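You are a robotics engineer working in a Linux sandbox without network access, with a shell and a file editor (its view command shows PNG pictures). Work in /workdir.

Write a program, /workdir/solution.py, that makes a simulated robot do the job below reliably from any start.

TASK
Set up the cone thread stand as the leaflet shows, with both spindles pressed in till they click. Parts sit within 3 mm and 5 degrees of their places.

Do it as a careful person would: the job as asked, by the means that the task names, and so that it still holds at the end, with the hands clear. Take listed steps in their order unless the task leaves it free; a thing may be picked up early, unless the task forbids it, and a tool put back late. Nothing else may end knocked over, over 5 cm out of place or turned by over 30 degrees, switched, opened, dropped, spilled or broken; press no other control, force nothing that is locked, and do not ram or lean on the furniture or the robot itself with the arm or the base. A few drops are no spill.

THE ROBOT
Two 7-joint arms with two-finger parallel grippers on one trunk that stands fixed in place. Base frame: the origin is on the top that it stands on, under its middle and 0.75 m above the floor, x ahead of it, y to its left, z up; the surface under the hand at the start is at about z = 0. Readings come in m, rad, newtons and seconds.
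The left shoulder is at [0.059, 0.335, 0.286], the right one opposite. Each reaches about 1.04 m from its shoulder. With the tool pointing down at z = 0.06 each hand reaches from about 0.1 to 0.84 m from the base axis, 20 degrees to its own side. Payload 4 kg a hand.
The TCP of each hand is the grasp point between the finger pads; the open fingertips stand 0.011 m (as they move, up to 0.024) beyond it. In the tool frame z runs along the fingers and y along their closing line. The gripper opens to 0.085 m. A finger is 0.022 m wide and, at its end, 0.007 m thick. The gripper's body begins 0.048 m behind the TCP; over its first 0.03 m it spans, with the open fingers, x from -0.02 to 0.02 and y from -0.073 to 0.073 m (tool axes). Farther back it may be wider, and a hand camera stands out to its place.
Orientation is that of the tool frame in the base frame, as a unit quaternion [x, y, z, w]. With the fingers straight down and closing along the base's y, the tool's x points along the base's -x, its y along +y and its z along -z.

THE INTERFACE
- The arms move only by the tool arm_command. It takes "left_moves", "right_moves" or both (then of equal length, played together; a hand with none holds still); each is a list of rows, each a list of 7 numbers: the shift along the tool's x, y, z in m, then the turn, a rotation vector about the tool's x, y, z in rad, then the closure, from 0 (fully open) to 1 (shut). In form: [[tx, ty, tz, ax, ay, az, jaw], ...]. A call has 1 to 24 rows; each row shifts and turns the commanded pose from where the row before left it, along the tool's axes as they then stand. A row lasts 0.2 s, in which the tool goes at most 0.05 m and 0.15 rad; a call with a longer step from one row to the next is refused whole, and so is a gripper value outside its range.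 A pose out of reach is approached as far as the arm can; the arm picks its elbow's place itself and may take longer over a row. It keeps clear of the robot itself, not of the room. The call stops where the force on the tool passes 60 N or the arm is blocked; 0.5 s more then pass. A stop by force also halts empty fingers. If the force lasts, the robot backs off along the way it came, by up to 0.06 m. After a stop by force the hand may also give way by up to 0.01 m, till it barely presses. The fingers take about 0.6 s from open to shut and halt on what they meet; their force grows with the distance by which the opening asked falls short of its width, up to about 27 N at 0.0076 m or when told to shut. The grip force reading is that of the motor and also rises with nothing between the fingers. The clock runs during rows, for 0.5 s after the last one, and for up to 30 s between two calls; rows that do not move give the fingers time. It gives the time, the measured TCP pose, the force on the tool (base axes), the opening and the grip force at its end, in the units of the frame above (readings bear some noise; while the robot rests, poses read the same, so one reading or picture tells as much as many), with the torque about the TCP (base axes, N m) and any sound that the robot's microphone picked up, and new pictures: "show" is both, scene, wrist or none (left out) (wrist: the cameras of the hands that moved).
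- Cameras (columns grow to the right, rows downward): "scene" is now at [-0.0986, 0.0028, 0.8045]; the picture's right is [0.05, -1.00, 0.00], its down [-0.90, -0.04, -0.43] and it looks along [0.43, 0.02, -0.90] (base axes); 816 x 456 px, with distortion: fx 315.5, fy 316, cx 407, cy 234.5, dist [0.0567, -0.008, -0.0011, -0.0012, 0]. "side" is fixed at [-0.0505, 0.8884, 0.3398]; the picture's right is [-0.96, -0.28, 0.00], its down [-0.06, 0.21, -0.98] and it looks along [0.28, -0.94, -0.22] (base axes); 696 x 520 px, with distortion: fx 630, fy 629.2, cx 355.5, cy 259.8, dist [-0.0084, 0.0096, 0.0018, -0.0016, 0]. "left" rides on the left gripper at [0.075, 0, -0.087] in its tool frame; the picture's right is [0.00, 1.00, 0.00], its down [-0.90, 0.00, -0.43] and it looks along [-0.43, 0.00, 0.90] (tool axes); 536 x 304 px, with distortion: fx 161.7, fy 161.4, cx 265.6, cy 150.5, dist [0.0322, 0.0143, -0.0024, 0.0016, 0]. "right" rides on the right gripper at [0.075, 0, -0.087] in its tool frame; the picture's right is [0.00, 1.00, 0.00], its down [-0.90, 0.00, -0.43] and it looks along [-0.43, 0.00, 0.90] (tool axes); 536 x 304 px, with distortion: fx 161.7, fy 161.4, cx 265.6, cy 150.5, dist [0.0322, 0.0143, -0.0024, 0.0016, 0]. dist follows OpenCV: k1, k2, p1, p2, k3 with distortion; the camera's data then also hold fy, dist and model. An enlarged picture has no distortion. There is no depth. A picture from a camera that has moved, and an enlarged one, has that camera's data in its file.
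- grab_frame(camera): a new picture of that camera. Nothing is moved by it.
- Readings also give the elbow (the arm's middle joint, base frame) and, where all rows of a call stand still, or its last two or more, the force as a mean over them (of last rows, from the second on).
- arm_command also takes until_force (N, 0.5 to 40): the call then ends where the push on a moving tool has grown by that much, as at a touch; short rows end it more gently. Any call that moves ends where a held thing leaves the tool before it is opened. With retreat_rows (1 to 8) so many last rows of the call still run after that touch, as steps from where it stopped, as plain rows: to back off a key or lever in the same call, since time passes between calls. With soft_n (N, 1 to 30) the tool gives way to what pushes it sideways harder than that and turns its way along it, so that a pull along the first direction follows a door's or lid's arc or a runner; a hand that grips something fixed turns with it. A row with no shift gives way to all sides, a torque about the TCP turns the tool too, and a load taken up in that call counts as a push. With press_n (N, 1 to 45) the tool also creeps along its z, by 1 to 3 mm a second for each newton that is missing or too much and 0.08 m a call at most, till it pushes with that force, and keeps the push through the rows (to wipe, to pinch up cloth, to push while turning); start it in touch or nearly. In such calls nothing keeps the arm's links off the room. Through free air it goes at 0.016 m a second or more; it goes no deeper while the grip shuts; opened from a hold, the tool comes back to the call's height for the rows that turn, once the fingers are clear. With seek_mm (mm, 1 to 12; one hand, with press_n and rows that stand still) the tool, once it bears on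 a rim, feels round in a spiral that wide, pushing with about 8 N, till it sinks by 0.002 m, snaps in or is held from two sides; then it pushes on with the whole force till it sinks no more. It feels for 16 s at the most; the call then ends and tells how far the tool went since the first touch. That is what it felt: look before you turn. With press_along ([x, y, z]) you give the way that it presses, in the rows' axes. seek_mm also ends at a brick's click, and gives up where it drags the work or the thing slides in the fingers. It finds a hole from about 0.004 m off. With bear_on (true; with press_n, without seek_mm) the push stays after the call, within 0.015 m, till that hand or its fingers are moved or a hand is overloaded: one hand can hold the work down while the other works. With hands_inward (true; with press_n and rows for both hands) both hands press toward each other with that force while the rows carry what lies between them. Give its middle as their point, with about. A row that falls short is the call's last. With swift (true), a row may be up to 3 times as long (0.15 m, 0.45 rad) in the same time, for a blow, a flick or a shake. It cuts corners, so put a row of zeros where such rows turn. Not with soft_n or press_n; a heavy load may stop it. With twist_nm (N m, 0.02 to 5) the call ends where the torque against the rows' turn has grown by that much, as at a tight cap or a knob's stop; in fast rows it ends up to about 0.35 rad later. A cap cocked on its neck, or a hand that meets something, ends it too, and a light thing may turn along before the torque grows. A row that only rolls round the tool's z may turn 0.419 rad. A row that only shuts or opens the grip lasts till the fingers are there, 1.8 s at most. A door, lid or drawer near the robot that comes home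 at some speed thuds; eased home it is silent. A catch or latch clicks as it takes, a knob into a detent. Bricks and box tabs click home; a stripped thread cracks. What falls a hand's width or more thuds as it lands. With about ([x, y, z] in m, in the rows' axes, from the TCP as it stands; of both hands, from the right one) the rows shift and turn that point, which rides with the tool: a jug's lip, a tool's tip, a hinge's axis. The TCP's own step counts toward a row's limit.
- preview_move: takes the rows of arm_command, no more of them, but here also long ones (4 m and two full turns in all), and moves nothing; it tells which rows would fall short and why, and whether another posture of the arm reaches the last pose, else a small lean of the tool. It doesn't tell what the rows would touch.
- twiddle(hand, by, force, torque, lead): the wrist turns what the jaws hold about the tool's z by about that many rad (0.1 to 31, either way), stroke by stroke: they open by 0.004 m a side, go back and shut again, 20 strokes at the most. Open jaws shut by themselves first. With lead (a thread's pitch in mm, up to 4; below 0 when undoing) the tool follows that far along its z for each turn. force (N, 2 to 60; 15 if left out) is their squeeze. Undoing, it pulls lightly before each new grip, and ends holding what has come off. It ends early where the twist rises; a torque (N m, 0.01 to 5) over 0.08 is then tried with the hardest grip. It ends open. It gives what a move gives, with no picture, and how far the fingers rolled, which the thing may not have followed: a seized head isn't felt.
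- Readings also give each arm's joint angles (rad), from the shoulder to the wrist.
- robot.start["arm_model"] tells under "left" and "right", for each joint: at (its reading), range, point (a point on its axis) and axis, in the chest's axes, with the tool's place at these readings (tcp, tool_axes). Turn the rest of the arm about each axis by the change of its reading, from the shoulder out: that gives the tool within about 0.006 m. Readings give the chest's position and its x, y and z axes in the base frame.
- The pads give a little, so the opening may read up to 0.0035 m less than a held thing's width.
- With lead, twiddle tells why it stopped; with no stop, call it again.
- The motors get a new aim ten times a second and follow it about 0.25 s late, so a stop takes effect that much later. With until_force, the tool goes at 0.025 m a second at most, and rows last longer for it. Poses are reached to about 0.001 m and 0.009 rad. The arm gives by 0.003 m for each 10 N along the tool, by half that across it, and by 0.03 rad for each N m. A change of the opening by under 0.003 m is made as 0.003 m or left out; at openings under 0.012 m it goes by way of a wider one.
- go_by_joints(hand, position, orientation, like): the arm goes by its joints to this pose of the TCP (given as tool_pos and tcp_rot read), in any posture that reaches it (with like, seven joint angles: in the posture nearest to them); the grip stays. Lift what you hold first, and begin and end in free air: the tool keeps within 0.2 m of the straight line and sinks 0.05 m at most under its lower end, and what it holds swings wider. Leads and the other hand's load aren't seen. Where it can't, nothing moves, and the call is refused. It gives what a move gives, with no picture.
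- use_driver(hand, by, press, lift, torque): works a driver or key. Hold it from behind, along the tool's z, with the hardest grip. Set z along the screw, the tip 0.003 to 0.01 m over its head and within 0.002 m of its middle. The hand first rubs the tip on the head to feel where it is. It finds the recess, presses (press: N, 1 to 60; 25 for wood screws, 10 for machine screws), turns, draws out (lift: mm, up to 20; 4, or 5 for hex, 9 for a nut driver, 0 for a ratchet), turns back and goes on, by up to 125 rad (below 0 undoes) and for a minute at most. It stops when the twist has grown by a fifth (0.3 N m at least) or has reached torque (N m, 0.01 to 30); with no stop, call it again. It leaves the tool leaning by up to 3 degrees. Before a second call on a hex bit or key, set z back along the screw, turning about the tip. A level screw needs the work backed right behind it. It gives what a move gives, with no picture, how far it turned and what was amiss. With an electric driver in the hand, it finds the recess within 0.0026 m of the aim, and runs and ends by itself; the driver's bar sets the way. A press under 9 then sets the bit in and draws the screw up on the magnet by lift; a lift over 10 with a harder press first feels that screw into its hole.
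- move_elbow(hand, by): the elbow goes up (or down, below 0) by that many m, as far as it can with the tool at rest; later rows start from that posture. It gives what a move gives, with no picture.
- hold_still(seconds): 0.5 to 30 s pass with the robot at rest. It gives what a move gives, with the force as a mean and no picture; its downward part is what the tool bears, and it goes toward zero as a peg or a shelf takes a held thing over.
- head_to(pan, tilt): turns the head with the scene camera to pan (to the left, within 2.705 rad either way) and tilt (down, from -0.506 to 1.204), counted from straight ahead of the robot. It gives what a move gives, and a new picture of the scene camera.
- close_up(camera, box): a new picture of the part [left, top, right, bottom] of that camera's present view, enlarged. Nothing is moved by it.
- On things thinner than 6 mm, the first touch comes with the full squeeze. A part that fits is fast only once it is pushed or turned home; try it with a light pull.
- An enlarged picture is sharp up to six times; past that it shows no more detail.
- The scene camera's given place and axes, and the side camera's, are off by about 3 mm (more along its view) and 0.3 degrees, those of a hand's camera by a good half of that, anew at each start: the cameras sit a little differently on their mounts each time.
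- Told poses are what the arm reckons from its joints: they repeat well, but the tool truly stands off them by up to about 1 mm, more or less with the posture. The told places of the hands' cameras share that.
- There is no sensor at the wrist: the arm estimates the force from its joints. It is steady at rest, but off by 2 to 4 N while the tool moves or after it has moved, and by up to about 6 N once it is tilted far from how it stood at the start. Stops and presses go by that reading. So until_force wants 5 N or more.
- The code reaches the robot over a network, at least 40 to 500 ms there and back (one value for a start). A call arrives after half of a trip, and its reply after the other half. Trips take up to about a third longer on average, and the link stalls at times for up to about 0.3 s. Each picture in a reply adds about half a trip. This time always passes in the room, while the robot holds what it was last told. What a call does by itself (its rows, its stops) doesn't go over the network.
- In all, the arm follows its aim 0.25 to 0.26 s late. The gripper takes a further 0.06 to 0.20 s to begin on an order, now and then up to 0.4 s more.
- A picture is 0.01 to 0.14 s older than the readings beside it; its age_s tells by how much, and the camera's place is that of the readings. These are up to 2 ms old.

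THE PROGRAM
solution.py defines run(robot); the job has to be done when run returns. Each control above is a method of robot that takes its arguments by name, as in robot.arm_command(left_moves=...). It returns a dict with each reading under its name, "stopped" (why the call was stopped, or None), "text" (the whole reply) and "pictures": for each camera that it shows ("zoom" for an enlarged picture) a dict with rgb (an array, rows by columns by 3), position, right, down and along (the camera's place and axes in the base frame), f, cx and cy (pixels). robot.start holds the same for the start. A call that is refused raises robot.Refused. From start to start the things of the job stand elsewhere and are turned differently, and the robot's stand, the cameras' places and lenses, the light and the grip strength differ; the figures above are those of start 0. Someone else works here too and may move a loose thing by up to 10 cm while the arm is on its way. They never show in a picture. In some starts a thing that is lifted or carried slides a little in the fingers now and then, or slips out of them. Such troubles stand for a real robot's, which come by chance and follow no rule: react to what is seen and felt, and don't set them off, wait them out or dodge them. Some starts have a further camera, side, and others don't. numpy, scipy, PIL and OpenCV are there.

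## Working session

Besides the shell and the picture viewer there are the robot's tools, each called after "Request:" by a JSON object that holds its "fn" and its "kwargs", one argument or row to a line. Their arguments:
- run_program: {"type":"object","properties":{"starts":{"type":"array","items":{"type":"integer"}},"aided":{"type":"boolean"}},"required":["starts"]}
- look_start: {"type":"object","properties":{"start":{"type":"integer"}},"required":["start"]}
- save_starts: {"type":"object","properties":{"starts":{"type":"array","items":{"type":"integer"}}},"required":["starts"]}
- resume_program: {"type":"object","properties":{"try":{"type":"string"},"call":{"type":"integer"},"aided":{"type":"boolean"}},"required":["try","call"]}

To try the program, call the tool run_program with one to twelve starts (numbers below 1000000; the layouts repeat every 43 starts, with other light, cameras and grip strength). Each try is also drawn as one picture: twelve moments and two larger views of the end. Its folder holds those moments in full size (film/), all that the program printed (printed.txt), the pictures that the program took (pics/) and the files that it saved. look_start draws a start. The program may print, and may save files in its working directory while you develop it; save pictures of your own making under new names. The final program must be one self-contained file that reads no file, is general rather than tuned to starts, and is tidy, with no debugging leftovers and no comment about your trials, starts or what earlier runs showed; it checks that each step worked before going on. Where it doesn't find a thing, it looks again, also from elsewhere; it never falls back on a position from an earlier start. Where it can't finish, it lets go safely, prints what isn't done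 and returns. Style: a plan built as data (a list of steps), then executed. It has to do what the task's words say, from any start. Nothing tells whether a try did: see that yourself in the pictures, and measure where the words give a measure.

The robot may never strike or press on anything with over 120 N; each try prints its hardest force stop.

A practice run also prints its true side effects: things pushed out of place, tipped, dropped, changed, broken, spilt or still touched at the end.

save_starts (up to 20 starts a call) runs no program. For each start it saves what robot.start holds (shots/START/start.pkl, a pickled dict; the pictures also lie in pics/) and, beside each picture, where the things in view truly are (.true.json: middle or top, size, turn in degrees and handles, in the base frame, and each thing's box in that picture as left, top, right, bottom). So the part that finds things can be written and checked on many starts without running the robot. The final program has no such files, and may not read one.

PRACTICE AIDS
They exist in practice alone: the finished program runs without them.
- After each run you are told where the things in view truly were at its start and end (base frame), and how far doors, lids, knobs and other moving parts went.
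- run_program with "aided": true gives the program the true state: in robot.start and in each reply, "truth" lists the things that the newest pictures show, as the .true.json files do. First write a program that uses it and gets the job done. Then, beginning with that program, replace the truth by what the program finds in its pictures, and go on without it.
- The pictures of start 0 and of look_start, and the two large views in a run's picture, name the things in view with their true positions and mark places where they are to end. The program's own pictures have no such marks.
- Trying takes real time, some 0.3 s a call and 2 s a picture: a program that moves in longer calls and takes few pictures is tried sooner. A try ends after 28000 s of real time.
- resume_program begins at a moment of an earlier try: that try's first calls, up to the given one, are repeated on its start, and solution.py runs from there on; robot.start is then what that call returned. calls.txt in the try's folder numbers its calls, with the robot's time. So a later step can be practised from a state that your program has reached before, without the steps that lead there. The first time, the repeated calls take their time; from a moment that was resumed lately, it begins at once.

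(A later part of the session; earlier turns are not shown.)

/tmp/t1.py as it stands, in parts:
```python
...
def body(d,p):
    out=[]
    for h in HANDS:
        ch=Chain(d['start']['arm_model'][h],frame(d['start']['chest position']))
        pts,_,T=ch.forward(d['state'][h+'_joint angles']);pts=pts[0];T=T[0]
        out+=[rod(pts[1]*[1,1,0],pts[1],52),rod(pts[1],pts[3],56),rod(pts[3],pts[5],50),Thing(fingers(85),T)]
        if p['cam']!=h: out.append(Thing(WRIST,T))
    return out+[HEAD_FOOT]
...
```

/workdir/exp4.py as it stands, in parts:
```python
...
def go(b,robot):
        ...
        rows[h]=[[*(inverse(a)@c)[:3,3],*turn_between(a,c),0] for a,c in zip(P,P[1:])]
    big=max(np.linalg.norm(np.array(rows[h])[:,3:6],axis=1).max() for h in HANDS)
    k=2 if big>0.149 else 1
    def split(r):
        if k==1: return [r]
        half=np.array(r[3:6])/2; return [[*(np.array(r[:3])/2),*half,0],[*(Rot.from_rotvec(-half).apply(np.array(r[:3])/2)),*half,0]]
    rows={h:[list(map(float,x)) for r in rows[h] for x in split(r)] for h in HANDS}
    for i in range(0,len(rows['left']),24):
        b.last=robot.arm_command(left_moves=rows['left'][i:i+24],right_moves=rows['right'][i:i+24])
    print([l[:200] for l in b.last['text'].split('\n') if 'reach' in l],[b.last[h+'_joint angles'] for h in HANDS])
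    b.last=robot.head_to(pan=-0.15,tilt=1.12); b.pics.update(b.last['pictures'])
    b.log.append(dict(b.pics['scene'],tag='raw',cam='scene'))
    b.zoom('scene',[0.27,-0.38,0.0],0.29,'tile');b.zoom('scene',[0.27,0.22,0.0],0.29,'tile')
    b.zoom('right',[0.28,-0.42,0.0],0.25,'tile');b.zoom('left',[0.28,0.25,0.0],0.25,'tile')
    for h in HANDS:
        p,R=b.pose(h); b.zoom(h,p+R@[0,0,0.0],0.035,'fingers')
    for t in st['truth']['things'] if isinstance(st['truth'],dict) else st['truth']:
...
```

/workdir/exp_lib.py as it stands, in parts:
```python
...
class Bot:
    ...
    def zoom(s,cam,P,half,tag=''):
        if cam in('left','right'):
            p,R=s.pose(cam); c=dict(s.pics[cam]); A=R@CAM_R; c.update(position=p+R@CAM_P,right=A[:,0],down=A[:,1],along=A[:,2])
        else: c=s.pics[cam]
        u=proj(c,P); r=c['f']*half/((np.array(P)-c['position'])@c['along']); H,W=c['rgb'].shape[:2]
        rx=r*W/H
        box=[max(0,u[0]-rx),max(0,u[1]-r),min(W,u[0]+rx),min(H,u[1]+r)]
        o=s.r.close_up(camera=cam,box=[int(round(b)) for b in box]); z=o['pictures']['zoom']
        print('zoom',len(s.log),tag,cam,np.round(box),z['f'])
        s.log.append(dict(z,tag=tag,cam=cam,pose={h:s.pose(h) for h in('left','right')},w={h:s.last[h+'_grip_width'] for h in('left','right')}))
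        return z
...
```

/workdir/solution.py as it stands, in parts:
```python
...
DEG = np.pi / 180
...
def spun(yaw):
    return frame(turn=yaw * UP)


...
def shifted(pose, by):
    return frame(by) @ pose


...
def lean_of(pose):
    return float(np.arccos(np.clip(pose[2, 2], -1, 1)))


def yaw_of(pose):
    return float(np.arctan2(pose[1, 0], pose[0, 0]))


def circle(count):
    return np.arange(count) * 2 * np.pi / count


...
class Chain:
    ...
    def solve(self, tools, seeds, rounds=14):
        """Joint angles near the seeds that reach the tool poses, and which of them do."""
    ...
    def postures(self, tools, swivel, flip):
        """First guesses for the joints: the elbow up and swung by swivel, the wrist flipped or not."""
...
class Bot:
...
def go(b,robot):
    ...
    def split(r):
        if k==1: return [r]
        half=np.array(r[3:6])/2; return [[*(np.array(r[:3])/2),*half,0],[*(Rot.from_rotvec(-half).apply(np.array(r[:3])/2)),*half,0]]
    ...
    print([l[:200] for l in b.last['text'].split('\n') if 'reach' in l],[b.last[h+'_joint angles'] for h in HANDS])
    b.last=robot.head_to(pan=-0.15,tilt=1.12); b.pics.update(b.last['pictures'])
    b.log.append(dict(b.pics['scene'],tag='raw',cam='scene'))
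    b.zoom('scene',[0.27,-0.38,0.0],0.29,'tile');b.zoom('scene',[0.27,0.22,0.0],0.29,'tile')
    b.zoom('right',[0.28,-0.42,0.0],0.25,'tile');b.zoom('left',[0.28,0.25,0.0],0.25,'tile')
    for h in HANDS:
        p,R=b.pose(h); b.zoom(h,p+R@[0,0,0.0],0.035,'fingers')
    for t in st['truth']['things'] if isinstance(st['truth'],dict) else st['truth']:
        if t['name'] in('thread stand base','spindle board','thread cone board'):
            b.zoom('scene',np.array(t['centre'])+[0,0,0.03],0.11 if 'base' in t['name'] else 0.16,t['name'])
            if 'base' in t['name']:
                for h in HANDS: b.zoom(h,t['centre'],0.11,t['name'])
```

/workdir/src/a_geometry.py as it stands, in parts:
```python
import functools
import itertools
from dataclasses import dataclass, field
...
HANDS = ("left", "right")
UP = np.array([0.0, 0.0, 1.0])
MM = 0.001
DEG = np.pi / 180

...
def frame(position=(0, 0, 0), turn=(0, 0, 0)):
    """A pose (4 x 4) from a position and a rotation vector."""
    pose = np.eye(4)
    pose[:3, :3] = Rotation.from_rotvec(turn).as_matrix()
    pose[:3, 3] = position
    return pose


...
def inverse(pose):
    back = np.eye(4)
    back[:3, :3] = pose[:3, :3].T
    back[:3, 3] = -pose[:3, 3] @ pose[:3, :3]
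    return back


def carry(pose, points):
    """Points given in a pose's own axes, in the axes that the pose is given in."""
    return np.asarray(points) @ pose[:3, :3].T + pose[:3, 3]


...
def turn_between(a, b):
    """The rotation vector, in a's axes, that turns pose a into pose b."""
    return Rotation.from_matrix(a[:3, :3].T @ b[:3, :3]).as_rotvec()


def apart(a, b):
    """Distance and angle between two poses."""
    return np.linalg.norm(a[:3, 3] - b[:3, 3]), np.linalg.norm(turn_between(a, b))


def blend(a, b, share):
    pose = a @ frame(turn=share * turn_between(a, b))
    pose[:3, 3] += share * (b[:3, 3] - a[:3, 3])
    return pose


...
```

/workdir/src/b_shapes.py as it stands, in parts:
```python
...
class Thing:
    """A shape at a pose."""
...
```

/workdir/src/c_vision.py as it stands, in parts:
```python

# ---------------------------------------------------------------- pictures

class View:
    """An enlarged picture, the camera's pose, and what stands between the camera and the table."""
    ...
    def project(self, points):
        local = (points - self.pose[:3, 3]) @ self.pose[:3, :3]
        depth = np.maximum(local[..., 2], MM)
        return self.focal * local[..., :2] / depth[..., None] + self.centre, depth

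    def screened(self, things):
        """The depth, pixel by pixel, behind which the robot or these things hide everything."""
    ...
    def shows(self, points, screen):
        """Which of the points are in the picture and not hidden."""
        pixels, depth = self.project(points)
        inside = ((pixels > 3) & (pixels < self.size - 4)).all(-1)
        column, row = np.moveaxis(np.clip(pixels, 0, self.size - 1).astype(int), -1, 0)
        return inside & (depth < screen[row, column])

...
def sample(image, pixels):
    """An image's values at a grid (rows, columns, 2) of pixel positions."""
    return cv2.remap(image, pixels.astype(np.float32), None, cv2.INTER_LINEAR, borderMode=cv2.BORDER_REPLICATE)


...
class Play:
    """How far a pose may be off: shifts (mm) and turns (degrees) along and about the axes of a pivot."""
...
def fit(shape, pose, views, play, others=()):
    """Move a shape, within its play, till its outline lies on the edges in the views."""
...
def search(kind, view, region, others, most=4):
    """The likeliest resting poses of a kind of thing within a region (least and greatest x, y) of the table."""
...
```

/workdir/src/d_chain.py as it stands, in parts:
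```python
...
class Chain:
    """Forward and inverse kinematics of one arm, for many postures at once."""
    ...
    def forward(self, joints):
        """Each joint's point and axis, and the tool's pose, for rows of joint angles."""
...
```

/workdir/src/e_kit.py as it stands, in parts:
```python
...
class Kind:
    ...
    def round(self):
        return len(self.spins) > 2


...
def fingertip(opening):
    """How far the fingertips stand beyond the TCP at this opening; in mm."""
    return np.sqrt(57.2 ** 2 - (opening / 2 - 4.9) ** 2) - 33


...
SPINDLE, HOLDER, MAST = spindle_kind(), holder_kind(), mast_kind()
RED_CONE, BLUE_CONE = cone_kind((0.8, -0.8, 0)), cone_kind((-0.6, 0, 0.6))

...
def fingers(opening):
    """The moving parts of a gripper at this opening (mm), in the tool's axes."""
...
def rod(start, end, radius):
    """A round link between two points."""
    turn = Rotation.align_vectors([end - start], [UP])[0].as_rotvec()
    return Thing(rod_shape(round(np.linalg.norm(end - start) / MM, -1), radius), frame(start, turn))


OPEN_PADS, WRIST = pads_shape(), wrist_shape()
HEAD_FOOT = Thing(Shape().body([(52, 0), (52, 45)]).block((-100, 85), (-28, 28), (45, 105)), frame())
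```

```bash
cd /workdir && sed -i 's/cone_kind((-0.6, 0, 0.6))/cone_kind((0, -0.4, 0.4))/' src/e_kit.py
cat > src/f_rig.py <<'E'


# ---------------------------------------------------------------- the robot

class Trouble(Exception):
    """Something went otherwise than planned; the step can be tried anew."""


class Arm:
    """One arm: its newest readings, and the part that it holds (`hold` is that part's pose in the tool's axes)."""

    def __init__(self, name, start):
        chest = frame(start["chest position"], Rotation.from_matrix(np.transpose(start["chest axes"])).as_rotvec())
        self.name = name
        self.chain = Chain(start["arm_model"][name], chest)
        self.side = np.sign(self.chain.shoulder[1])
        self.column = rod(self.chain.shoulder * [1, 1, 0], self.chain.shoulder, 50)
        self.asked = WIDE_OPEN
        self.part = self.hold = self.gripped = None
        self.read(start)

    def read(self, reply):
        self.pose = frame(reply[f"{self.name}_tool_pos"], Rotation.from_quat(reply[f"{self.name}_tcp_rot"]).as_rotvec())
        self.joints = np.array(reply[f"{self.name}_joint angles"])
        self.opening = reply[f"{self.name}_grip_width"] / MM
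        if self.part:
            self.part.pose = self.pose @ self.hold

    def body(self, joints=None):
        """The arm's solids from the table to the fingers; the wrist, which bears the camera, comes last."""
        points, _, tool = (each[0] for each in self.chain.forward(self.joints if joints is None else joints))
        tool = self.pose if joints is None else tool
        return [self.column, rod(points[1], points[3], 56), rod(points[3], points[5], 50),
                Thing(fingers(round(self.opening)), tool), Thing(WRIST, tool)]


class Camera:
    """A camera's lens, where it is said to sit, and by how much that has been found to be off (`mend`)."""

    def __init__(self, name, picture, arm=None):
        self.name, self.arm = name, arm
        self.lens = np.array([[picture["f"], 0, picture["cx"]], [0, picture.get("fy", picture["f"]), picture["cy"]],
                              [0, 0, 1]], float)
        self.dist = np.array(picture.get("dist", np.zeros(5)), float)
        self.size = np.array(picture["rgb"].shape[1::-1])
        self.mount = (inverse(arm.pose) if arm else frame()) @ self.told(picture)
        self.mend = frame()
        self.doubt = 2 * MM if arm else 6 * MM

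    @staticmethod
    def told(picture):
        axes = np.transpose([picture["right"], picture["down"], picture["along"]])
        return frame(picture["position"], Rotation.from_matrix(axes).as_rotvec())

    @property
    def pose(self):
        return (self.arm.pose if self.arm else frame()) @ self.mount @ self.mend

    def box(self, points):
        """The part of the picture to enlarge so as to show these points, or None where they are out of it."""
        local = carry(inverse(self.pose), points)
        local = local[local[:, 2] > 0.02]
        if not len(local):
            return None
        flat = np.clip(local / local[:, 2:], -2, 2)
        pixels = cv2.projectPoints(flat, np.zeros(3), np.zeros(3), self.lens, self.dist)[0][:, 0]
        low, high = np.clip([pixels.min(0), pixels.max(0)], 0, self.size)
        if (high - low).min() < 4:
            return None
        span = self.size * max(((high - low) / self.size).max(), 1 / 6)
        low = np.clip((low + high - span) / 2, 0, self.size - span)
        return [int(round(edge)) for edge in (*low, *(low + span))]


class Rig:
    """The robot's controls, in terms of poses."""

    def __init__(self, robot):
        self.robot = robot
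        self.arms = [Arm(name, robot.start) for name in HANDS]
        pictures = robot.start["pictures"]
        self.scene = Camera("scene", pictures["scene"])
        self.cameras = {arm: Camera(arm.name, pictures[arm.name], arm) for arm in self.arms}
        self.head = [HEAD_FOOT, rod(0.08 * UP, self.scene.pose[:3, 3] * [1, 0, 0.85] - [0.04, 0, 0], 26)]
        self.clicked = False

    def other(self, arm):
        return self.arms[1 - self.arms.index(arm)]

    def call(self, control, **arguments):
        try:
            reply = getattr(self.robot, control)(**arguments)
        except self.robot.Refused as refusal:
            raise Trouble(f"{control} was refused: {refusal}") from refusal
        if "left_tool_pos" in reply:
            for arm in self.arms:
                arm.read(reply)
        return reply

    def turn_head(self, pan, tilt):
        self.scene.mount = Camera.told(self.call("head_to", pan=pan, tilt=tilt)["pictures"]["scene"])

    def look(self, camera, points, margin=0.0):
        """An enlarged view of some points and a margin round them, or None if the camera doesn't face them."""
        box = camera.box((np.asarray(points)[:, None] + margin * np.vstack([np.eye(3), -np.eye(3)])).reshape(-1, 3))
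        if box is None:
            return None
        picture = self.call("close_up", camera=camera.name, box=box)["pictures"]["zoom"]
        view = View(camera, picture, Camera.told(picture) @ camera.mend, camera.doubt)
        view.screen = view.screened([HEAD_FOOT] + [solid for arm in self.arms
                                                   for solid in arm.body()[:-1 if arm is camera.arm else None]])
        return view

    def calibrate(self, arm):
        """Find how a hand's camera sits, from where it sees the open fingers."""
        camera = self.cameras[arm]
        view = self.look(camera, carry(arm.pose, OPEN_PADS.edges[OPEN_PADS.edges[:, 0, 2] > -0.015, 0]), 5 * MM)
        view.screen[:], view.doubt = np.inf, 0
        match = fit(OPEN_PADS, arm.pose, [view], Play((2, 2, 2), (0.1, 0.1, 0.1), arm.pose))
        if match.quality > 0.45:
            camera.mend = camera.mend @ inverse(view.pose) @ arm.pose @ inverse(match.pose) @ view.pose
            camera.doubt = MM

    @staticmethod
    def rows(arm, poses):
        closure = float(np.clip(1 - arm.asked / WIDE_OPEN, 0, 1))
        return [[*(inverse(a) @ b)[:3, 3].tolist(), *turn_between(a, b).tolist(), closure]
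                for a, b in zip([arm.pose, *poses], poses)]

    def reaches(self, arm, poses):
        """Whether the robot expects to get through a path without falling short."""
        picks = np.unique(np.linspace(0, len(poses) - 1, 24).round().astype(int))
        reply = self.call("preview_move", **{f"{arm.name}_moves": self.rows(arm, [poses[index] for index in picks])})
        return True

    def play(self, arm, poses, **options):
        """Take the tool through poses, a row each; tells whether a touch ended the move (with until_force)."""
        rows = self.rows(arm, poses)
        for first in range(0, len(rows), 24):
            reply = self.call("arm_command", **{f"{arm.name}_moves": rows[first:first + 24]}, **options)
            self.clicked |= bool(re.search(r"heard:.*(snap|click)", reply["text"]))
            stopped = reply["stopped"] or ""
            if arm.part and ("left the tool" in stopped or arm.opening < arm.gripped - 5):
                part, arm.part = arm.part, None
                part.known = False
                raise Trouble(f"the {part.name} slipped out of the fingers")
            if stopped and options:
                return True
            if stopped or "out of reach" in reply["text"]:
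                raise Trouble(f"the {arm.name} arm fell short: {stopped or 'out of reach'}")
        return False

    def go(self, arm, target, stride=0.03, **options):
        return self.play(arm, line(arm.pose, target, stride), **options)

    def set_fingers(self, arm, opening):
        arm.asked = min(opening, WIDE_OPEN)
        self.play(arm, [arm.pose])
E
cat >> src/a_geometry.py <<'E'


def line(start, end, stride):
    """Poses after start up to end, at most a stride (m) and four times that (rad) apart."""
    distance, angle = apart(start, end)
    count = max(1, int(np.ceil(max(distance / stride, angle / min(4 * stride, 0.14)))))
    return [blend(start, end, (index + 1) / count) for index in range(count)]
E
sed -i 's/^import itertools/import itertools\nimport re/; s/^DEG = np.pi \/ 180/DEG = np.pi \/ 180\nWIDE_OPEN = 85/' src/a_geometry.py
grep -h -i "heard" runs/005_start0/printed.txt | head -3 | cut -c1-900; ls runs/005_start0/pics | head -8; head -5 runs/005_start0/calls.txt; df -h /workdir | tail -1
python3 - <<'E'
import pickle,numpy as np
for s in range(0,43,3):
    st=pickle.load(open(f'/workdir/shots/{s}/start.pkl','rb'))
    print(s,st['left_tool_pos'],st['right_tool_pos'],st['chest position'],st['head pan, tilt'],np.round(st['pictures']['scene']['position'],3))
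print(st.keys(),st['pictures']['left']['down'],st['left_tcp_rot'])
E
```

```text
down left 38.1 [0.3031, 0.115, 0.0941] [0.709, 0.705, -0.001, -0.001] F [-0.5, 0.3, 0.0] w 0.008 27.1 stopped in row 7 (left hand): the force on the tool changed by as much as was asked; the commanded pose now lies on the row's line, as far along as the tool got ['heard: snap', "stopped in row 7 (left hand): the force on the tool changed by as much as was asked; the commanded pose now lies on the row's line, as far along as the tool got"]
000_left.json
000_left.png
000_right.json
000_right.png
000_scene.json
000_scene.png
000_side.json
000_side.png
1 2.2 s arm_command
2 4.3 s arm_command
3 4.3 s close_up
4 4.4 s close_up
5 7.4 s arm_command
/dev/vda        252G  2.0G   80G   3% /
0 [0.431, 0.1607, 0.3064] [0.4419, -0.1287, 0.2806] [0.0001, -0.0001, 0.2859] [0.045, 1.124] [-0.099  0.003  0.804]
3 [0.4518, 0.087, 0.2851] [0.475, -0.2642, 0.2711] [0.0001, 0.0001, 0.2859] [-0.037, 1.059] [-0.094 -0.002  0.809]
6 [0.5418, -0.0408, 0.3037] [0.4966, -0.5522, 0.2731] [-0.0001, -0.0001, 0.2858] [-0.48, 1.08] [-0.103 -0.03   0.807]
9 [0.4417, 0.128, 0.2843] [0.4127, -0.2024, 0.3468] [0.0, 0.0, 0.2857] [0.138, 1.115] [-0.099  0.009  0.805]
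12 [0.374, -0.0408, 0.3495] [0.4379, -0.4845, 0.3127] [0.0, -0.0, 0.2858] [-0.368, 1.018] [-0.096 -0.025  0.811]
15 [0.3758, -0.0166, 0.2467] [0.427, -0.442, 0.3215] [-0.0001, 0.0, 0.2857] [-0.775, 0.958] [-0.108 -0.05   0.816]
18 [0.4343, 0.1511, 0.2973] [0.4889, -0.2372, 0.3044] [0.0001, -0.0, 0.2859] [-0.086, 1.072] [-0.095 -0.006  0.808]
21 [0.4294, 0.1641, 0.3224] [0.4346, -0.1519, 0.3524] [0.0001, -0.0001, 0.2859] [-0.154, 1.197] [-0.104 -0.009  0.8  ]
24 [0.5432, -0.025, 0.296] [0.4385, -0.5814, 0.2442] [-0.0, -0.0002, 0.2858] [-0.147, 0.901] [-0.085 -0.011  0.82 ]
27 [0.5424, -0.0318, 0.3141] [0.3713, -0.5053, 0.3256] [0.0001, 0.0001, 0.2859] [-0.824, 0.923] [-0.11  -0.054  0.818]
30 [0.376, -0.0136, 0.2735] [0.469, -0.5883, 0.2561] [-0.0002, 0.0, 0.2857] [-0.346, 1.091] [-0.1   -0.022  0.807]
33 [0.3668, 0.0813, 0.329] [0.4801, -0.2549, 0.3201] [-0.0, -0.0, 0.2856] [0.009, 1.072] [-0.095  0.     0.808]
36 [0.4211, 0.3434, 0.3238] [0.4492, -0.0973, 0.2647] [-0.0001, 0.0, 0.2858] [0.305, 1.175] [-0.105  0.017  0.802]
39 [0.537, 0.0848, 0.2848] [0.4605, -0.3925, 0.3285] [0.0001, -0.0002, 0.2859] [-0.41, 1.201] [-0.109 -0.022  0.8  ]
42 [0.4397, 0.133, 0.2706] [0.4519, -0.3029, 0.3216] [0.0002, 0.0001, 0.2857] [-0.058, 1.089] [-0.096 -0.004  0.807]
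dict_keys(['stopped', 'text', 't', 'left_tool_pos', 'left_tcp_rot', 'left_wrist_force', 'left_torque', 'left_grip_width', 'left_gripper_force', 'left_joint angles', 'left_elbow', 'right_tool_pos', 'right_tcp_rot', 'right_wrist_force', 'right_torque', 'right_grip_width', 'right_gripper_force', 'right_joint angles', 'right_elbow', 'chest position', 'chest axes', 'head pan, tilt', 'pictures', 'arm_model']) [ 9.022e-01 -6.000e-04  4.313e-01] [0.001, 1.0, 0.0, 0.0]
```

```bash
cd /workdir && cat > src/g_bench.py <<'E'


# ---------------------------------------------------------------- what is on the table

TABLE = ((0.0, -0.72), (0.56, 0.62))
LEAFLET_ZONE = ((0.42, -0.45), (0.72, 0.45))
SURE = 0.56                 # the quality of a fit from which a thing counts as seen


class Part(Thing):
    """A thing on the table. `homes` are the boards, and the poses on them, where it may stand in a rack."""

    def __init__(self, name, kind, homes=()):
        super().__init__(kind.shape, frame())
        self.name, self.kind, self.homes = name, kind, homes
        self.known = False
        self.seat = None

    def middle(self, pose=None):
        return (self.pose if pose is None else pose) @ frame(MM * self.kind.centre * UP)

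    def corners(self, pose=None):
        return carry(self.pose if pose is None else pose, np.concatenate(self.shape.hulls))

    def play(self, pose, slack):
        """How far the part may be from a pose in which it was seen or is expected."""
        if not self.kind.grips:
            return Play((slack, slack, 0.5), (0.1, 0.1, 0.6 * slack), pose)
        tilt = 0.4 * slack if self.homes else 1.5 * slack
        return Play((slack,) * 3, (tilt, tilt, 0 if self.kind.round else slack), self.middle(pose))


class Bench:
    """Finds the things on the table and keeps track of them."""

    def __init__(self, rig):
        self.rig = rig
        self.leaflet, self.base = Part("leaflet", LEAFLET), Part("base", BASE)
        spindle_board, mast_board = Part("spindle board", SPINDLE_BOARD), Part("mast board", MAST_BOARD)
        rack = [(spindle_board, frame(MM * np.array([x, 55, 8]))) for x in (0, -50)]
        self.parts = [self.leaflet, self.base, spindle_board, mast_board,
                      Part("mast", MAST, [(mast_board, frame(MM * np.array([0, 60, 8])))]),
                      Part("spindle", SPINDLE, rack), Part("spindle", SPINDLE, rack),
                      Part("red cone", RED_CONE), Part("blue cone", BLUE_CONE),
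                      Part("holder", HOLDER), Part("holder", HOLDER)]

    def known(self, *without):
        return [part for part in self.parts if part.known and part not in without]

    def screens(self, part, pose):
        """The things that may hide some of a part: all others, but for those that it rests on."""
        level = part.middle(pose)[2, 3]
        return [other for other in self.known(part) if other is self.leaflet or other.corners()[:, 2].max() > level + 0.015]

    def put(self, part, pose):
        """Take a part to be at this pose; what is seated on the base goes with it."""
        part.pose, part.known = pose, True
        for other in self.parts:
            if part is self.base and other.seat is not None:
                other.pose = pose @ other.seat

    def cameras_for(self, point, count):
        """The cameras that have the clearest view of a point, the nearer the better."""
        def blur(camera):
            local = carry(inverse(camera.pose), point)
            sight = np.linspace(point, camera.pose[:3, 3], 40)[2:-6]
            solids = [solid for arm in self.rig.arms for solid in arm.body()]
            hidden = min(solid.distance(sight).min() for solid in solids) < 0
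            outside = (np.abs(local[:2]) * np.diag(camera.lens)[:2] > 0.48 * camera.size * local[2]).any()
            return np.linalg.norm(local) / camera.lens[0, 0] + hidden + 2 * outside
        cameras = sorted([self.rig.scene, *self.rig.cameras.values()], key=blur)
        return [camera for camera in cameras[:count] if camera is cameras[0] or blur(camera) < 2]

    def inspect(self, part, pose, cameras, slack):
        """Fit a part, near a pose, to new close views."""
        views = [self.rig.look(camera, part.corners(pose), 0.02) for camera in cameras]
        views = [view for view in views if view]
        return fit(part.shape, pose, views, part.play(pose, slack), self.screens(part, pose)), views

    def follow(self, part, camera, slack=3):
        """Look whether a part is still where it was, and refine its pose."""
        match, _ = self.inspect(part, part.pose, [camera], slack)
        if match.quality < SURE - 0.06:
            part.known = False
            raise Trouble(f"the {part.name} is not where it was")
        self.put(part, match.pose)

    def overview(self):
        """Views of the whole table from the head, and of what lies under each hand."""
        zones = [(self.rig.scene, (0.27, y, 0), 0.29) for y in (-0.38, 0.22)]
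        for arm, camera in self.rig.cameras.items():
            under = 0.8 * arm.pose[:3, 3] * [1, 1.25, 0] if arm.pose[2, 3] > 0.3 else arm.pose[:3, 3] * [1, 1, 0]
            zones.append((camera, under, 0.24))
        views = [self.rig.look(camera, centre + half * np.array([[1, 0, 0], [-1, 0, 0], [0, 1, 0], [0, -1, 0]]))
                 for camera, centre, half in zones]
        return [view for view in views if view]

    def guesses(self, part, views):
        """Poses at which a part may be, the likeliest first; those in a rack come before all others."""
        for board, place in part.homes:
            if board.known:
                yield board.pose @ place
        ranked = []
        region = LEAFLET_ZONE if part is self.leaflet else TABLE
        masks = [other for other in self.known(part) if other.kind.grips or other is self.leaflet]
        for view in views:
            for pose, score in search(part.kind, view, region, masks):
                match = fit(part.shape, pose, [view], part.play(pose, 4), self.screens(part, pose))
                ranked.append((match.quality + score, match.pose))
        tried = []
        for merit, pose in sorted(ranked, key=lambda guess: -guess[0]):
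            if merit > 0.75 and len(tried) < 4 and all(not self.alike(part, pose, other) for other in tried):
                tried.append(pose)
                yield pose

    @staticmethod
    def alike(part, a, b):
        distance, angle = apart(part.middle(a), part.middle(b))
        return distance < 0.012 and (a[:3, 2] @ b[:3, 2] > 0.97 if part.kind.round else angle < 0.2)

    def taken(self, part, pose):
        """Whether another thing of its sort is already known to be there."""
        return any(bool(other.kind.grips) == bool(part.kind.grips)
                   and apart(part.middle(pose), other.middle())[0] < (0.015 if part.kind.grips else 0.08)
                   for other in self.known(part))

    def spot(self, part, views):
        """Search views for a part and check each guess from close by; tells whether it was found."""
        best = None
        for pose in self.guesses(part, views):
            if self.taken(part, pose):
                continue
            cameras = [self.rig.scene] if part is self.leaflet else self.cameras_for(part.middle(pose)[:3, 3], 2)
            match, close = self.inspect(part, pose, cameras, 4)
            if not self.taken(part, match.pose) and (best is None or match.quality > best[0].quality):
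                best = match, close
            if best and best[0].quality > (SURE if part.homes else SURE + 0.12):
                break
        if best is None or best[0].quality < SURE:
            return False
        self.put(part, self.label_in_front(*best) if part is self.base else best[0].pose)
        return True

    @staticmethod
    def label_in_front(match, views):
        """The base's pose, turned end for end if the brass label is on the other side."""
        label = MM * np.mgrid[-26:27:4, -43:-36:3, 20:21].reshape(3, -1).T
        poses, brass = [match.pose, match.pose @ spun(np.pi)], np.zeros(2)
        for view, (index, pose) in itertools.product(views, enumerate(poses)):
            points = carry(pose, label)
            colours = np.log(sample(view.rgb, view.project(points)[0][None])[0] + 25)
            brass[index] += np.clip(colours @ [1, -0.7, -0.3], 0, 0.15) @ view.shows(points, view.screen)
        return poses[brass.argmax()]

    def register(self, view):
        """Shift a view so that the base lies in it just where it is taken to be; tells whether that worked."""
        slack = 2.5 + view.doubt / MM
        pose, view.doubt = self.base.pose, 0
        match = fit(BASE.shape, pose, [view], Play((slack,) * 3, (0.3, 0.3, 0.8), pose), self.screens(self.base, pose))
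        if match.quality < SURE:
            return False
        mended = pose @ inverse(match.pose) @ view.pose
        if view.camera is self.rig.scene:
            view.camera.mend, view.camera.doubt = inverse(view.camera.mount) @ mended, 2 * MM
        view.pose, view.doubt = mended, 0.15 * MM + np.linalg.norm(match.spread[:2]) / 2
        return True

    def gauge(self, part, arm, play):
        """Measure a part on or just over the base, against the base, from all sides that show it."""
        corners = part.corners()
        foot = np.array([*part.pose[:2, 3], 0.02])
        window = np.vstack([corners * [1, 1, 0] + np.minimum(corners[:, 2:], 0.15) * UP,
                            foot + 0.04 * np.column_stack([np.cos(circle(8)), np.sin(circle(8)), np.zeros(8)])])
        own = self.rig.cameras[arm]
        cameras = [own] + [camera for camera in self.cameras_for(part.pose[:3, 3], 3) if camera is not own]
        views = [self.rig.look(camera, window, 0.005) for camera in cameras]
        views = [view for view in views if view and self.register(view)]
        if not views:
            self.base.known = False
            raise Trouble("the base is not where it was")
        matches = []
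        for scale in (1, 3):
            wider = Play(scale * np.array(play.shift), scale * np.array(play.turn), play.pivot)
            matches.append(fit(part.shape, part.pose, views, wider, self.screens(part, part.pose)))
            if matches[-1].quality > SURE:
                break
        return max(matches, key=lambda match: match.quality - 0.05 * (match is not matches[0]))
E
cat > src/h_planner.py <<'E'


# ---------------------------------------------------------------- planning moves

DOWN = frame(turn=(np.pi, 0, 0))
STATIONS = ((0.35, 0.37), (0.30, 0.58), (0.36, 0.14), (0.42, 0.30))      # x, and y to a hand's own side


def placed(balls, poses):
    """Balls (x, y, z, radius), carried to each of many poses."""
    centres = balls[:, :3] @ poses[:, :3, :3].transpose(0, 2, 1) + poses[:, None, :3, 3]
    return np.concatenate([centres, np.broadcast_to(balls[:, 3:], (*centres.shape[:2], 1))], 2)


def strung(starts, ends, radius, count):
    centres = np.linspace(starts, ends, count, axis=1)
    return np.concatenate([centres, np.full((*centres.shape[:2], 1), radius)], 2)


def gaps(balls, things, far=0.04):
    """For each row of balls, its gap to each thing; gaps wider than `far` aren't told apart."""
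    table = np.full((len(balls), len(things)), far)
    for index, thing in enumerate(things):
        local = carry(inverse(thing.pose), balls[..., :3])
        corners = np.concatenate(thing.shape.hulls)
        reach = far + balls[..., 3:]
        near = ((local > corners.min(0) - reach) & (local < corners.max(0) + reach)).all(-1)
        np.minimum.at(table[:, index], np.nonzero(near)[0], thing.shape.distance(local[near]) - balls[near][:, 3])
    return table


def gaps_to_line(balls, starts, ends):
    """For each row of balls, its gap to a straight line."""
    span = (ends - starts)[:, None]
    offsets = balls[..., :3] - starts[:, None]
    share = np.clip((offsets * span).sum(2) / (span * span).sum(2), 0, 1)
    return (np.linalg.norm(offsets - share[..., None] * span, axis=2) - balls[..., 3]).min(1)


@dataclass
class Grasp:
    """A way for one arm to take a part: the tool's pose in the part's axes."""
    arm: Arm
    grip: Grip
    pose: np.ndarray
    cost: float

    @property
    def opening(self):
        return min(self.grip.width + 30, WIDE_OPEN)


class Planner:
    """Chooses grasps and paths that the arms can reach and that keep clear of everything."""

    def __init__(self, rig, bench):
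        self.rig, self.bench = rig, bench

    def station(self, arm, index=0):
        """A pose in which a hand waits, clear of the work, and looks down on the table."""
        x, out = STATIONS[index]
        if index == 0 and self.bench.base.known:
            out = max(out, arm.side * self.bench.base.pose[1, 3] + 0.31)
        return frame((x, arm.side * out, 0.37)) @ DOWN

    def posture(self, arm, tools, flip=False):
        count = len(tools)
        return arm.chain.solve(tools, arm.chain.postures(tools, np.zeros(count), np.full(count, flip)))

    def room(self, arm, tools, joints, opening, things, other_joints=None):
        """For each pose, the gaps of hand and arm to the table, to the robot's own body and to each thing."""
        points = arm.chain.forward(joints)[0]
        hand = placed(np.vstack([fingers(round(opening)).balls, WRIST.balls]), tools)
        links = np.concatenate([strung(points[:, 1], points[:, 3], 0.056, 8)[:, 2:],
                                strung(points[:, 3], points[:, 5], 0.05, 7)], 1)
        whole = np.concatenate([hand, links], 1)
        body = np.column_stack([gaps(hand, [arm.column]), gaps_to_line(hand, points[:, 1], points[:, 3]) - 0.056,
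                                gaps(whole, self.rig.head + self.rig.other(arm).body(other_joints))])
        return np.column_stack([(whole[..., 2] - whole[..., 3]).min(1), body.min(1) - 3 * MM, gaps(whole, things)])

    def rate(self, arm, tools, opening, things):
        """What each tool pose costs in awkwardness and tightness; infinite where it can't be taken."""
        costs = np.full(len(tools), np.inf)
        waiting = self.posture(self.rig.other(arm), self.station(self.rig.other(arm))[None])[0][0]
        for flip in (False, True):
            joints, reached = self.posture(arm, tools, flip)
            margin = arm.chain.margin(joints)
            rows = np.flatnonzero(reached & (margin > 0.06) & (tools[:, 2, 2] < 0.15))
            if len(rows):
                room = self.room(arm, tools[rows], joints[rows], opening, things, waiting)
                cost = (2 * (np.clip(1 - room[:, 1:] / 0.025, 0, 1) ** 2).sum(1) + 2 * flip + 1 + tools[rows, 2, 2]
                        + 5 * np.maximum(0.45 - margin[rows], 0) + 5 * np.maximum(0.5 - np.abs(joints[rows, 5]), 0)
                        + 0.12 * np.abs(joints[rows] - arm.joints).max(1) + 0.3 * np.abs(joints[rows, 4]))
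                costs[rows] = np.minimum(costs[rows], np.where(room.min(1) > 0.5 * MM, cost, np.inf))
        return costs

    def rate_placing(self, arm, part, tools, opening, goal):
        """As rate, for poses that set a part down at a goal; those that hide it from the head cost more."""
        costs = self.rate(arm, tools, opening, self.bench.known(part))
        hand = placed(np.vstack([fingers(round(opening)).balls, WRIST.balls]), tools)
        ends = [np.tile(point, (len(tools), 1)) for point in (goal[:3, 3], self.rig.scene.pose[:3, 3])]
        return costs + np.clip(1 - gaps_to_line(hand, *ends) / 0.02, 0, 1)

    def grasps(self, part, goal):
        """The ways to take a part so that it can be set down at a goal, the best first."""
        spins = np.array([spun(angle) for angle in part.kind.spins])
        start = part.pose
        if part.kind.round and lean_of(start) > 5 * DEG:
            start = start @ spun(np.arctan2(-start[2, 1], -start[2, 0]))
        found = []
        for arm, grip in itertools.product(self.rig.arms, part.kind.grips):
            for tilt in grip.tilts:
                grasp = Grasp(arm, grip, grip.pose(tilt), grip.cost + 1.5 * (arm.side * part.pose[1, 3] < -0.1))
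                tools = start @ spins @ grasp.pose
                tips = carry(grip.pose(tilt), MM * fingertip(grip.width) * UP)
                taking = self.rate(arm, tools, grasp.opening, self.bench.known()) + 4 * np.abs(tools[:, 2, 1])
                shut = placed(fingers(round(grip.width)).balls, tools)
                floor = np.column_stack([(shut[..., 2] - shut[..., 3]).min(1), gaps(shut, self.bench.known(part))])
                taking[floor.min(1) < 0.5 * MM] = np.inf
                if np.isfinite(taking).any():
                    placing = self.rate_placing(arm, part, goal @ spins @ grasp.pose, grip.width + 20, goal).min()
                    found += [Grasp(arm, grip, inverse(part.pose) @ tool, grasp.cost + cost + placing)
                              for tool, cost in zip(tools, taking) if np.isfinite(cost + placing)]
        return sorted(found, key=lambda grasp: grasp.cost)

    def placings(self, arm, goal, opening):
        """The poses, all as good as the goal, at which an arm can set down what it holds, the best first."""
        goals = goal @ np.array([spun(angle) for angle in arm.part.kind.spins])
        costs = self.rate_placing(arm, arm.part, goals @ inverse(arm.hold), opening, goal)
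        return [goals[index] for index in np.argsort(costs) if np.isfinite(costs[index])]

    def track(self, arm, poses):
        """The joint angles that an arm takes along a path, or None if it can't follow it."""
        joints = [arm.joints]
        for pose in poses:
            (angles,), (reached,) = arm.chain.solve(pose[None], joints[-1][None], 8)
            limit = min(0.02, arm.chain.margin(arm.joints) - 0.005)
            if not reached or arm.chain.margin(angles) < limit or np.abs(angles - joints[-1]).max() > 0.6:
                return None
            joints.append(angles)
        return np.array(joints[1:])

    def crossings(self, arm, target):
        """Ways across to a target, as poses still to be raised: the tool turns as if the joints went straight."""
        ends = [self.posture(arm, target[None], flip) for flip in (False, True)]
        ends = [joints[0] for joints, reached in ends if reached[0] and arm.chain.margin(joints[0]) > 0]
        shares = np.linspace(0, 1, 17)[:, None]
        for end in sorted(ends, key=lambda joints: np.abs(joints - arm.joints).sum()):
            guide = arm.chain.forward(arm.joints + shares * (end - arm.joints))[2]
            bulge = guide[:, :3, 3] - (1 - shares) * guide[0, :3, 3] - shares * guide[-1, :3, 3]
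            for amount in (0, 1):
                poses = guide.copy()
                poses[0], poses[-1] = arm.pose, target
                poses[:, :3, 3] = (1 - shares) * arm.pose[:3, 3] + shares * target[:3, 3] + amount * bulge
                yield poses

    def route(self, arm, target, onward=(), lowest=0.0):
        """A clear path up, across and down to a target from which the poses `onward` can be reached, or None."""
        things = self.bench.known(arm.part)
        stride = 0.03 if arm.part else 0.04
        for across in self.crossings(arm, target):
            lows = max(lowest, min(arm.pose[2, 3], target[2, 3]))
            for height in np.arange(lows, 0.5, 0.035):
                across[:, 2, 3] = np.linspace(max(arm.pose[2, 3], height), max(target[2, 3], height), len(across))
                if not self.clear(arm, across, things):
                    continue
                rise, fall = line(arm.pose, across[0], stride), line(across[-1], target, stride)
                path = [*rise, across[0], *thinned(across, stride), across[-1], *fall]
                joints = self.track(arm, [*path, *onward])
                if joints is None:
                    break
                room = self.room(arm, np.array([*path, *onward]), joints, arm.opening, things)
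                if room[len(rise):].min() > 0 and self.rig.reaches(arm, [*path, *onward]):
                    return path
        return None

    @staticmethod
    def clear(arm, tools, things):
        """Whether the hand, and what it holds, pass well over the table and all things."""
        tools = np.array([pose for a, b in zip(tools, tools[1:]) for pose in (a, blend(a, b, 0.5))] + [tools[-1]])
        balls = placed(np.vstack([fingers(round(arm.opening)).balls, WRIST.balls]), tools)
        if arm.part:
            balls = np.concatenate([balls, placed(arm.part.shape.balls, tools @ arm.hold)], 1)
        return (balls[..., 2] - balls[..., 3]).min() > 0.04 and gaps(balls, things).min(initial=1) > 0.022


def thinned(poses, stride):
    """A path through poses, after the first, in about even steps of a stride."""
    sizes = [max(distance / stride, angle / min(4 * stride, 0.14)) for distance, angle in map(apart, poses, poses[1:])]
    run = np.concatenate([[0], np.cumsum(sizes) + 1e-9 * np.arange(1, len(poses))])
    marks = np.interp(np.linspace(0, run[-1], int(np.ceil(run[-1])) + 1)[1:], run, np.arange(len(poses)))
    return [blend(poses[int(mark - 1e-9)], poses[int(mark - 1e-9) + 1], mark - int(mark - 1e-9)) for mark in marks]
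E
cat > src/i_job.py <<'E'


# ---------------------------------------------------------------- the job

@dataclass
class Step:
    """One step of the leaflet: a part, and its seat in mm along the base (label in front) and over the table."""
    text: str
    kind: Kind
    along: float
    height: float

    @property
    def seat(self):
        return frame(MM * np.array([self.along, 0, self.height]))


PLAN = [
    Step("press the left spindle into the base", SPINDLE, -HOLE, 7),
    Step("press the right spindle into the base", SPINDLE, HOLE, 7),
    Step("slide a holder onto the left spindle", HOLDER, -HOLE, 20),
    Step("slide a holder onto the right spindle", HOLDER, HOLE, 20),
    Step("set the red cone on the left holder", RED_CONE, -HOLE, 23),
    Step("set the blue cone on the right holder", BLUE_CONE, HOLE, 23),
    Step("stand the mast in its socket, eyes over the cones", MAST, 0, 8),
]
TRIES = 7
TOUCH = 7                   # N


class Job:
    """Carries out the steps of the plan."""

    def __init__(self, robot):
        self.rig = Rig(robot)
        self.bench = Bench(self.rig)
        self.planner = Planner(self.rig, self.bench)

    # moving about

    def travel(self, arm, target, onward=(), lowest=0.0):
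        path = self.planner.route(arm, target, onward, lowest)
        if path:
            self.rig.play(arm, path)
        return bool(path)

    def park(self, arm, index=0):
        station = self.planner.station(arm, index)
        if apart(arm.pose, station)[0] < 0.02:
            return
        if not arm.part:
            arm.asked = WIDE_OPEN if arm.pose[2, 3] > 0.24 else arm.asked
        lowest = 0.16 if self.bench.leaflet.known else 0.31
        if not self.travel(arm, station, lowest=lowest):
            raise Trouble(f"no way for the {arm.name} hand to its station")
        if not arm.part and arm.asked < WIDE_OPEN:
            self.rig.set_fingers(arm, WIDE_OPEN)

    # finding things

    def survey(self):
        for arm in self.rig.arms:
            self.park(arm)
            self.rig.calibrate(arm)
        self.rig.turn_head(-0.15, 1.12)
        self.find([self.bench.leaflet])
        self.find([part for part in self.bench.parts if not part.known])

    def find(self, parts):
        """Look for parts from where the hands are, then from one station after another."""
        for index in (None, *range(len(STATIONS))):
            if index is not None:
                for arm in self.rig.arms:
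                    self.park(arm, index)
            if parts == [self.bench.leaflet]:
                views = [self.rig.look(self.rig.scene, [[0.45, -0.5, 0], [0.45, 0.45, 0], [0.7, 0, 0.3]])]
            else:
                views = self.bench.overview()
            parts = [part for part in parts if not self.bench.spot(part, views)]
            if not parts:
                return
        raise Trouble(f"can't find the {parts[0].name}")

    # handling parts

    def take(self, part, goal):
        """Pick a part up in a way that lets it be set down at the goal; gives the arm that holds it."""
        grasps = self.planner.grasps(part, goal)
        for grasp in grasps[:12]:
            arm, target = grasp.arm, part.pose @ grasp.pose
            self.park(self.rig.other(arm))
            if abs(arm.asked - grasp.opening) > 3:
                self.rig.set_fingers(arm, grasp.opening)
            standoff = target @ frame(-0.09 * UP)
            if self.travel(arm, standoff, line(standoff, target, 0.015)):
                break
        else:
            raise Trouble(f"no way to take the {part.name}")
        camera = self.rig.cameras[arm]
        for back in (0.045, 0):
            self.bench.follow(part, camera)
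            target = part.pose @ grasp.pose
            depth = carry(inverse(target), arm.pose[:3, 3])[2]
            self.rig.go(arm, target @ frame(depth * UP))
            if self.rig.go(arm, target @ frame(-back * UP), 0.005, until_force=TOUCH):
                self.back_off(arm)
                raise Trouble(f"the hand met something on its way to the {part.name}")
        try:
            self.bench.follow(part, camera, slack=2)
        except Trouble:
            self.back_off(arm)
            raise
        off = (part.pose @ grasp.pose)[:3, 3] - arm.pose[:3, 3]
        if np.linalg.norm(off[:2]) > 0.7 * MM:
            self.rig.go(arm, shifted(arm.pose, off * [1, 1, 0]), 0.003, until_force=TOUCH)
        self.rig.set_fingers(arm, grasp.grip.width - 12)
        if abs(arm.opening - grasp.grip.width) > 2 + 0.12 * grasp.grip.width:
            width = arm.opening
            self.let_go(arm, grasp.opening)
            raise Trouble(f"the fingers closed to {width:.0f} mm on the {part.name}")
        arm.part, arm.hold, arm.gripped = part, inverse(arm.pose) @ part.pose, arm.opening
        self.rig.go(arm, shifted(arm.pose, 0.032 * UP), 0.012)
        return arm

    def back_off(self, arm):
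        self.rig.go(arm, arm.pose @ frame(-0.08 * UP), 0.02)

    def let_go(self, arm, opening):
        arm.part = None
        self.rig.set_fingers(arm, opening)
        self.back_off(arm)

    def bring(self, arm, goal, height):
        """Carry the held part to a height over a goal; gives the goal, turned as suits the arm."""
        for goal in self.planner.placings(arm, goal, arm.gripped + 20)[:8]:
            tool = goal @ inverse(arm.hold)
            above = shifted(tool, (height - goal[2, 3]) * UP)
            if self.travel(arm, above, line(above, tool, 0.02)):
                return goal
        raise Trouble(f"no way to carry the {arm.part.name} to its place")

    def steer(self, arm, pose, stride=0.02, **options):
        """Move the held part to a pose."""
        return self.rig.go(arm, pose @ inverse(arm.hold), stride, **options)

    def align(self, arm, seat, gap):
        """Bring the held part's foot just over the mouth of its seat, measuring it against the base."""
        part = arm.part
        for _ in range(5):
            match = self.bench.gauge(part, arm, Play((2, 0.8, 2.5), (1, 3, 1), arm.pose))
            if match.quality > SURE - 0.15:
                arm.hold, part.pose = inverse(arm.pose) @ match.pose, match.pose
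            goal = self.bench.base.pose @ seat
            hover = shifted(goal, (MM * part.kind.mouth + gap - goal[2, 3]) * UP)
            if part.kind.round:
                hover = hover @ spun(yaw_of(inverse(hover) @ part.pose))
            off = np.linalg.norm((hover - part.pose)[:2, 3])
            print("  align", part.name, np.round(1000 * (hover - part.pose)[:3, 3], 2), np.round(apart(hover, part.pose)[1] / DEG, 2), np.round(match.agreed, 2), np.round(match.shown, 2), np.round(match.spread[:3] * 1000, 2))
            if off < (1.5 if part.kind in (RED_CONE, BLUE_CONE) else 0.4) * MM and apart(hover, part.pose)[1] < 1.2 * DEG and abs((hover - part.pose)[2, 3]) < 2 * MM:
                break
            self.steer(arm, hover, 0.004, until_force=TOUCH)
        return goal

    def insert(self, arm, step):
        part, base = arm.part, self.bench.base
        self.park(self.rig.other(arm))
        goal = self.bring(arm, base.pose @ step.seat, max(MM * part.kind.mouth + 0.035, 0.065))
        seat = inverse(base.pose) @ goal
        self.bench.follow(base, self.rig.cameras[arm])
        goal = base.pose @ seat
        if self.steer(arm, shifted(goal, (MM * part.kind.mouth + 0.006 - goal[2, 3]) * UP), 0.005, until_force=TOUCH):
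            self.rig.go(arm, shifted(arm.pose, 0.03 * UP))
            raise Trouble(f"the {part.name} met something over its place")
        goal = self.align(arm, seat, 0.003)
        self.rig.clicked = False
        left = lambda: part.pose[2, 3] - goal[2, 3]
        touched = self.rig.go(arm, shifted(arm.pose, -0.009 * UP), 0.0015, until_force=TOUCH)
        print("  entered", touched, round(left() * 1000, 1))
        if not touched and left() > 0.008:
            touched = self.rig.go(arm, shifted(arm.pose, (0.005 - left()) * UP), 0.005, until_force=TOUCH + 3)
            print("  slid", touched, round(left() * 1000, 1))
        if not touched:
            touched = self.rig.go(arm, shifted(arm.pose, (-0.006 - left()) * UP), 0.0015, until_force=TOUCH)
            print("  down", touched, round(left() * 1000, 1), self.rig.clicked)
        if part.kind.clicks and not self.rig.clicked and left() < 0.009:
            touched = self.rig.go(arm, shifted(arm.pose, (-0.015 - left()) * UP), 0.0015, until_force=36)
            print("  pressed", touched, round(left() * 1000, 1), self.rig.clicked)
        if left() > 0.008:
            self.rig.go(arm, shifted(arm.pose, (MM * part.kind.mouth + 0.01 - part.pose[2, 3]) * UP), 0.01)
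            raise Trouble(f"the {part.name} did not go in")
        self.let_go(arm, arm.gripped + 20)
        part.seat = step.seat
        self.bench.put(base, base.pose)
        match = self.bench.gauge(part, arm, Play((1, 1, 3), (1, 1, 1), part.pose))
        print("  seated", np.round(1000 * (inverse(part.pose) @ match.pose)[:3, 3], 2), round(lean_of(match.pose) / DEG, 1), np.round(match.agreed, 2))

    def attempt(self, step):
        part = next(part for part in self.bench.parts if part.kind is step.kind and part.seat is None)
        lost = [thing for thing in (self.bench.base, part) if not thing.known]
        if lost:
            self.find(lost)
        arm = next((arm for arm in self.rig.arms if arm.part is part), None)
        self.insert(arm or self.take(part, self.bench.base.pose @ step.seat), step)

    def do(self, step):
        for _ in range(TRIES):
            try:
                self.attempt(step)
                return True
            except Trouble as trouble:
                print(f"{step.text}: {trouble}")
        return False


def run(robot):
    job = Job(robot)
    job.survey()
    for step in PLAN:
        if not job.do(step):
            print("not done:", step.text)
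            break
        print("done:", step.text)
    for arm in job.rig.arms:
        job.park(arm)
E
cat > tools/tail_dev.py <<'E'


# ======================= development tail (never in the final file)
import pickle, time, traceback
_LOG = dict(views=[], fits=[])
_NAMES = {id(v.shape): k for k, v in list(globals().items()) if isinstance(v, Kind)}
_NAMES[id(OPEN_PADS)] = "PADS"
_T0 = time.process_time()
_out = open("trace.txt", "w")
def trace(*a): print(*a, file=_out, flush=True)
_print = print
def print(*a, **k):
    _print(*a, **({"file": _out, "flush": True} | k))
    if not k and not str(a[0]).startswith("  "): _print(*a)
_call = Rig.call
def _call2(self, control, **kw):
    self.n = getattr(self, "n", 0) + 1
    r = _call(self, control, **kw)
    if control == "close_up":
        self.lastpic = r["pictures"]["zoom"]
    else:
        extra = [l[:260] for l in r["text"].split("\n") if l and not l.startswith(("left_", "right_", "chest", "head pan", "t:", "left joints", "right joints", "truth", "stopped"))]
        h = "left" if "left_moves" in kw else "right"
        rows = kw.get(h + "_moves", [])
        if control == "arm_command":
            trace("#%d t=%.0f cpu=%.0f" % (self.n, r["t"], time.process_time() - _T0), h, len(rows), {k: v for k, v in kw.items() if "moves" not in k}, r[h + "_tool_pos"], "F", r[h + "_wrist_force"], "w", r[h + "_grip_width"], "q", np.round(r[h + "_joint angles"], 1).tolist(), (r["stopped"] or "")[:90], [e for e in extra if "stopped in" not in e] or "")
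        else:
            trace("#%d" % self.n, control, extra)
    return r
Rig.call = _call2
_look = Rig.look
def _look2(self, camera, points, margin=0.0):
    v = _look(self, camera, points, margin)
    if v is not None:
        v.index = len(_LOG["views"])
        p = dict(self.lastpic); p["rgb"] = cv2.imencode(".png", p["rgb"])[1]
        _LOG["views"].append(dict(pic=p, cam=camera.name, pose=v.pose, doubt=v.doubt, call=self.n, screen=cv2.imencode(".png", np.clip(np.nan_to_num(v.screen, posinf=6.5) * 1e4, 0, 65000).astype(np.uint16))[1],
                                  arms={a.name: (a.pose, a.joints, a.opening) for a in self.arms}))
    return v
Rig.look = _look2
_fit = fit
def fit(shape, pose, views, play, others=()):
    m = _fit(shape, pose, views, play, others)
    who = sys._getframe(1).f_code.co_name
    if who == "inspect": who = sys._getframe(2).f_code.co_name
    _LOG["fits"].append(dict(shape=_NAMES[id(shape)], pose=pose, views=[(v.index, v.pose, v.doubt) for v in views], play=(play.shift, play.turn, play.pivot), who=who,
                             others=[(_NAMES[id(o.shape)], o.pose) for o in others], out=(m.pose, m.shown, m.agreed, m.spread, m.quality)))
    if who != "guesses":
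        trace("   fit%d" % (len(_LOG["fits"]) - 1), who, _NAMES[id(shape)], [v.camera.name[0] + str(v.index) for v in views], "q%.2f" % m.quality, np.round(m.agreed, 2), np.round(m.shown, 2), "at", np.round(m.pose[:3, 3] * 1000, 1), "moved", np.round((m.pose - pose)[:3, 3] * 1000, 1), "lean %.1f" % (lean_of(m.pose) / DEG))
    return m
import sys
_run = run
def run(robot):
    try:
        _run(robot)
    except Exception:
        traceback.print_exc(file=sys.stdout); traceback.print_exc(file=_out)
    finally:
        _LOG["truth"] = robot.start.get("truth")
        pickle.dump(_LOG, open("log.pkl", "wb")); _out.close()
E
cat > build.sh <<'E'
#!/bin/bash
# build.sh [dev]  -> solution.py
cd /workdir; cat src/*.py > solution.py
[ "$1" = dev ] && cat tools/tail_dev.py >> solution.py
[ -n "$2" ] && cat $2 >> solution.py
python3 -m py_compile solution.py && wc -l solution.py
E
chmod +x build.sh && ./build.sh dev
```

```text
1494 solution.py
```

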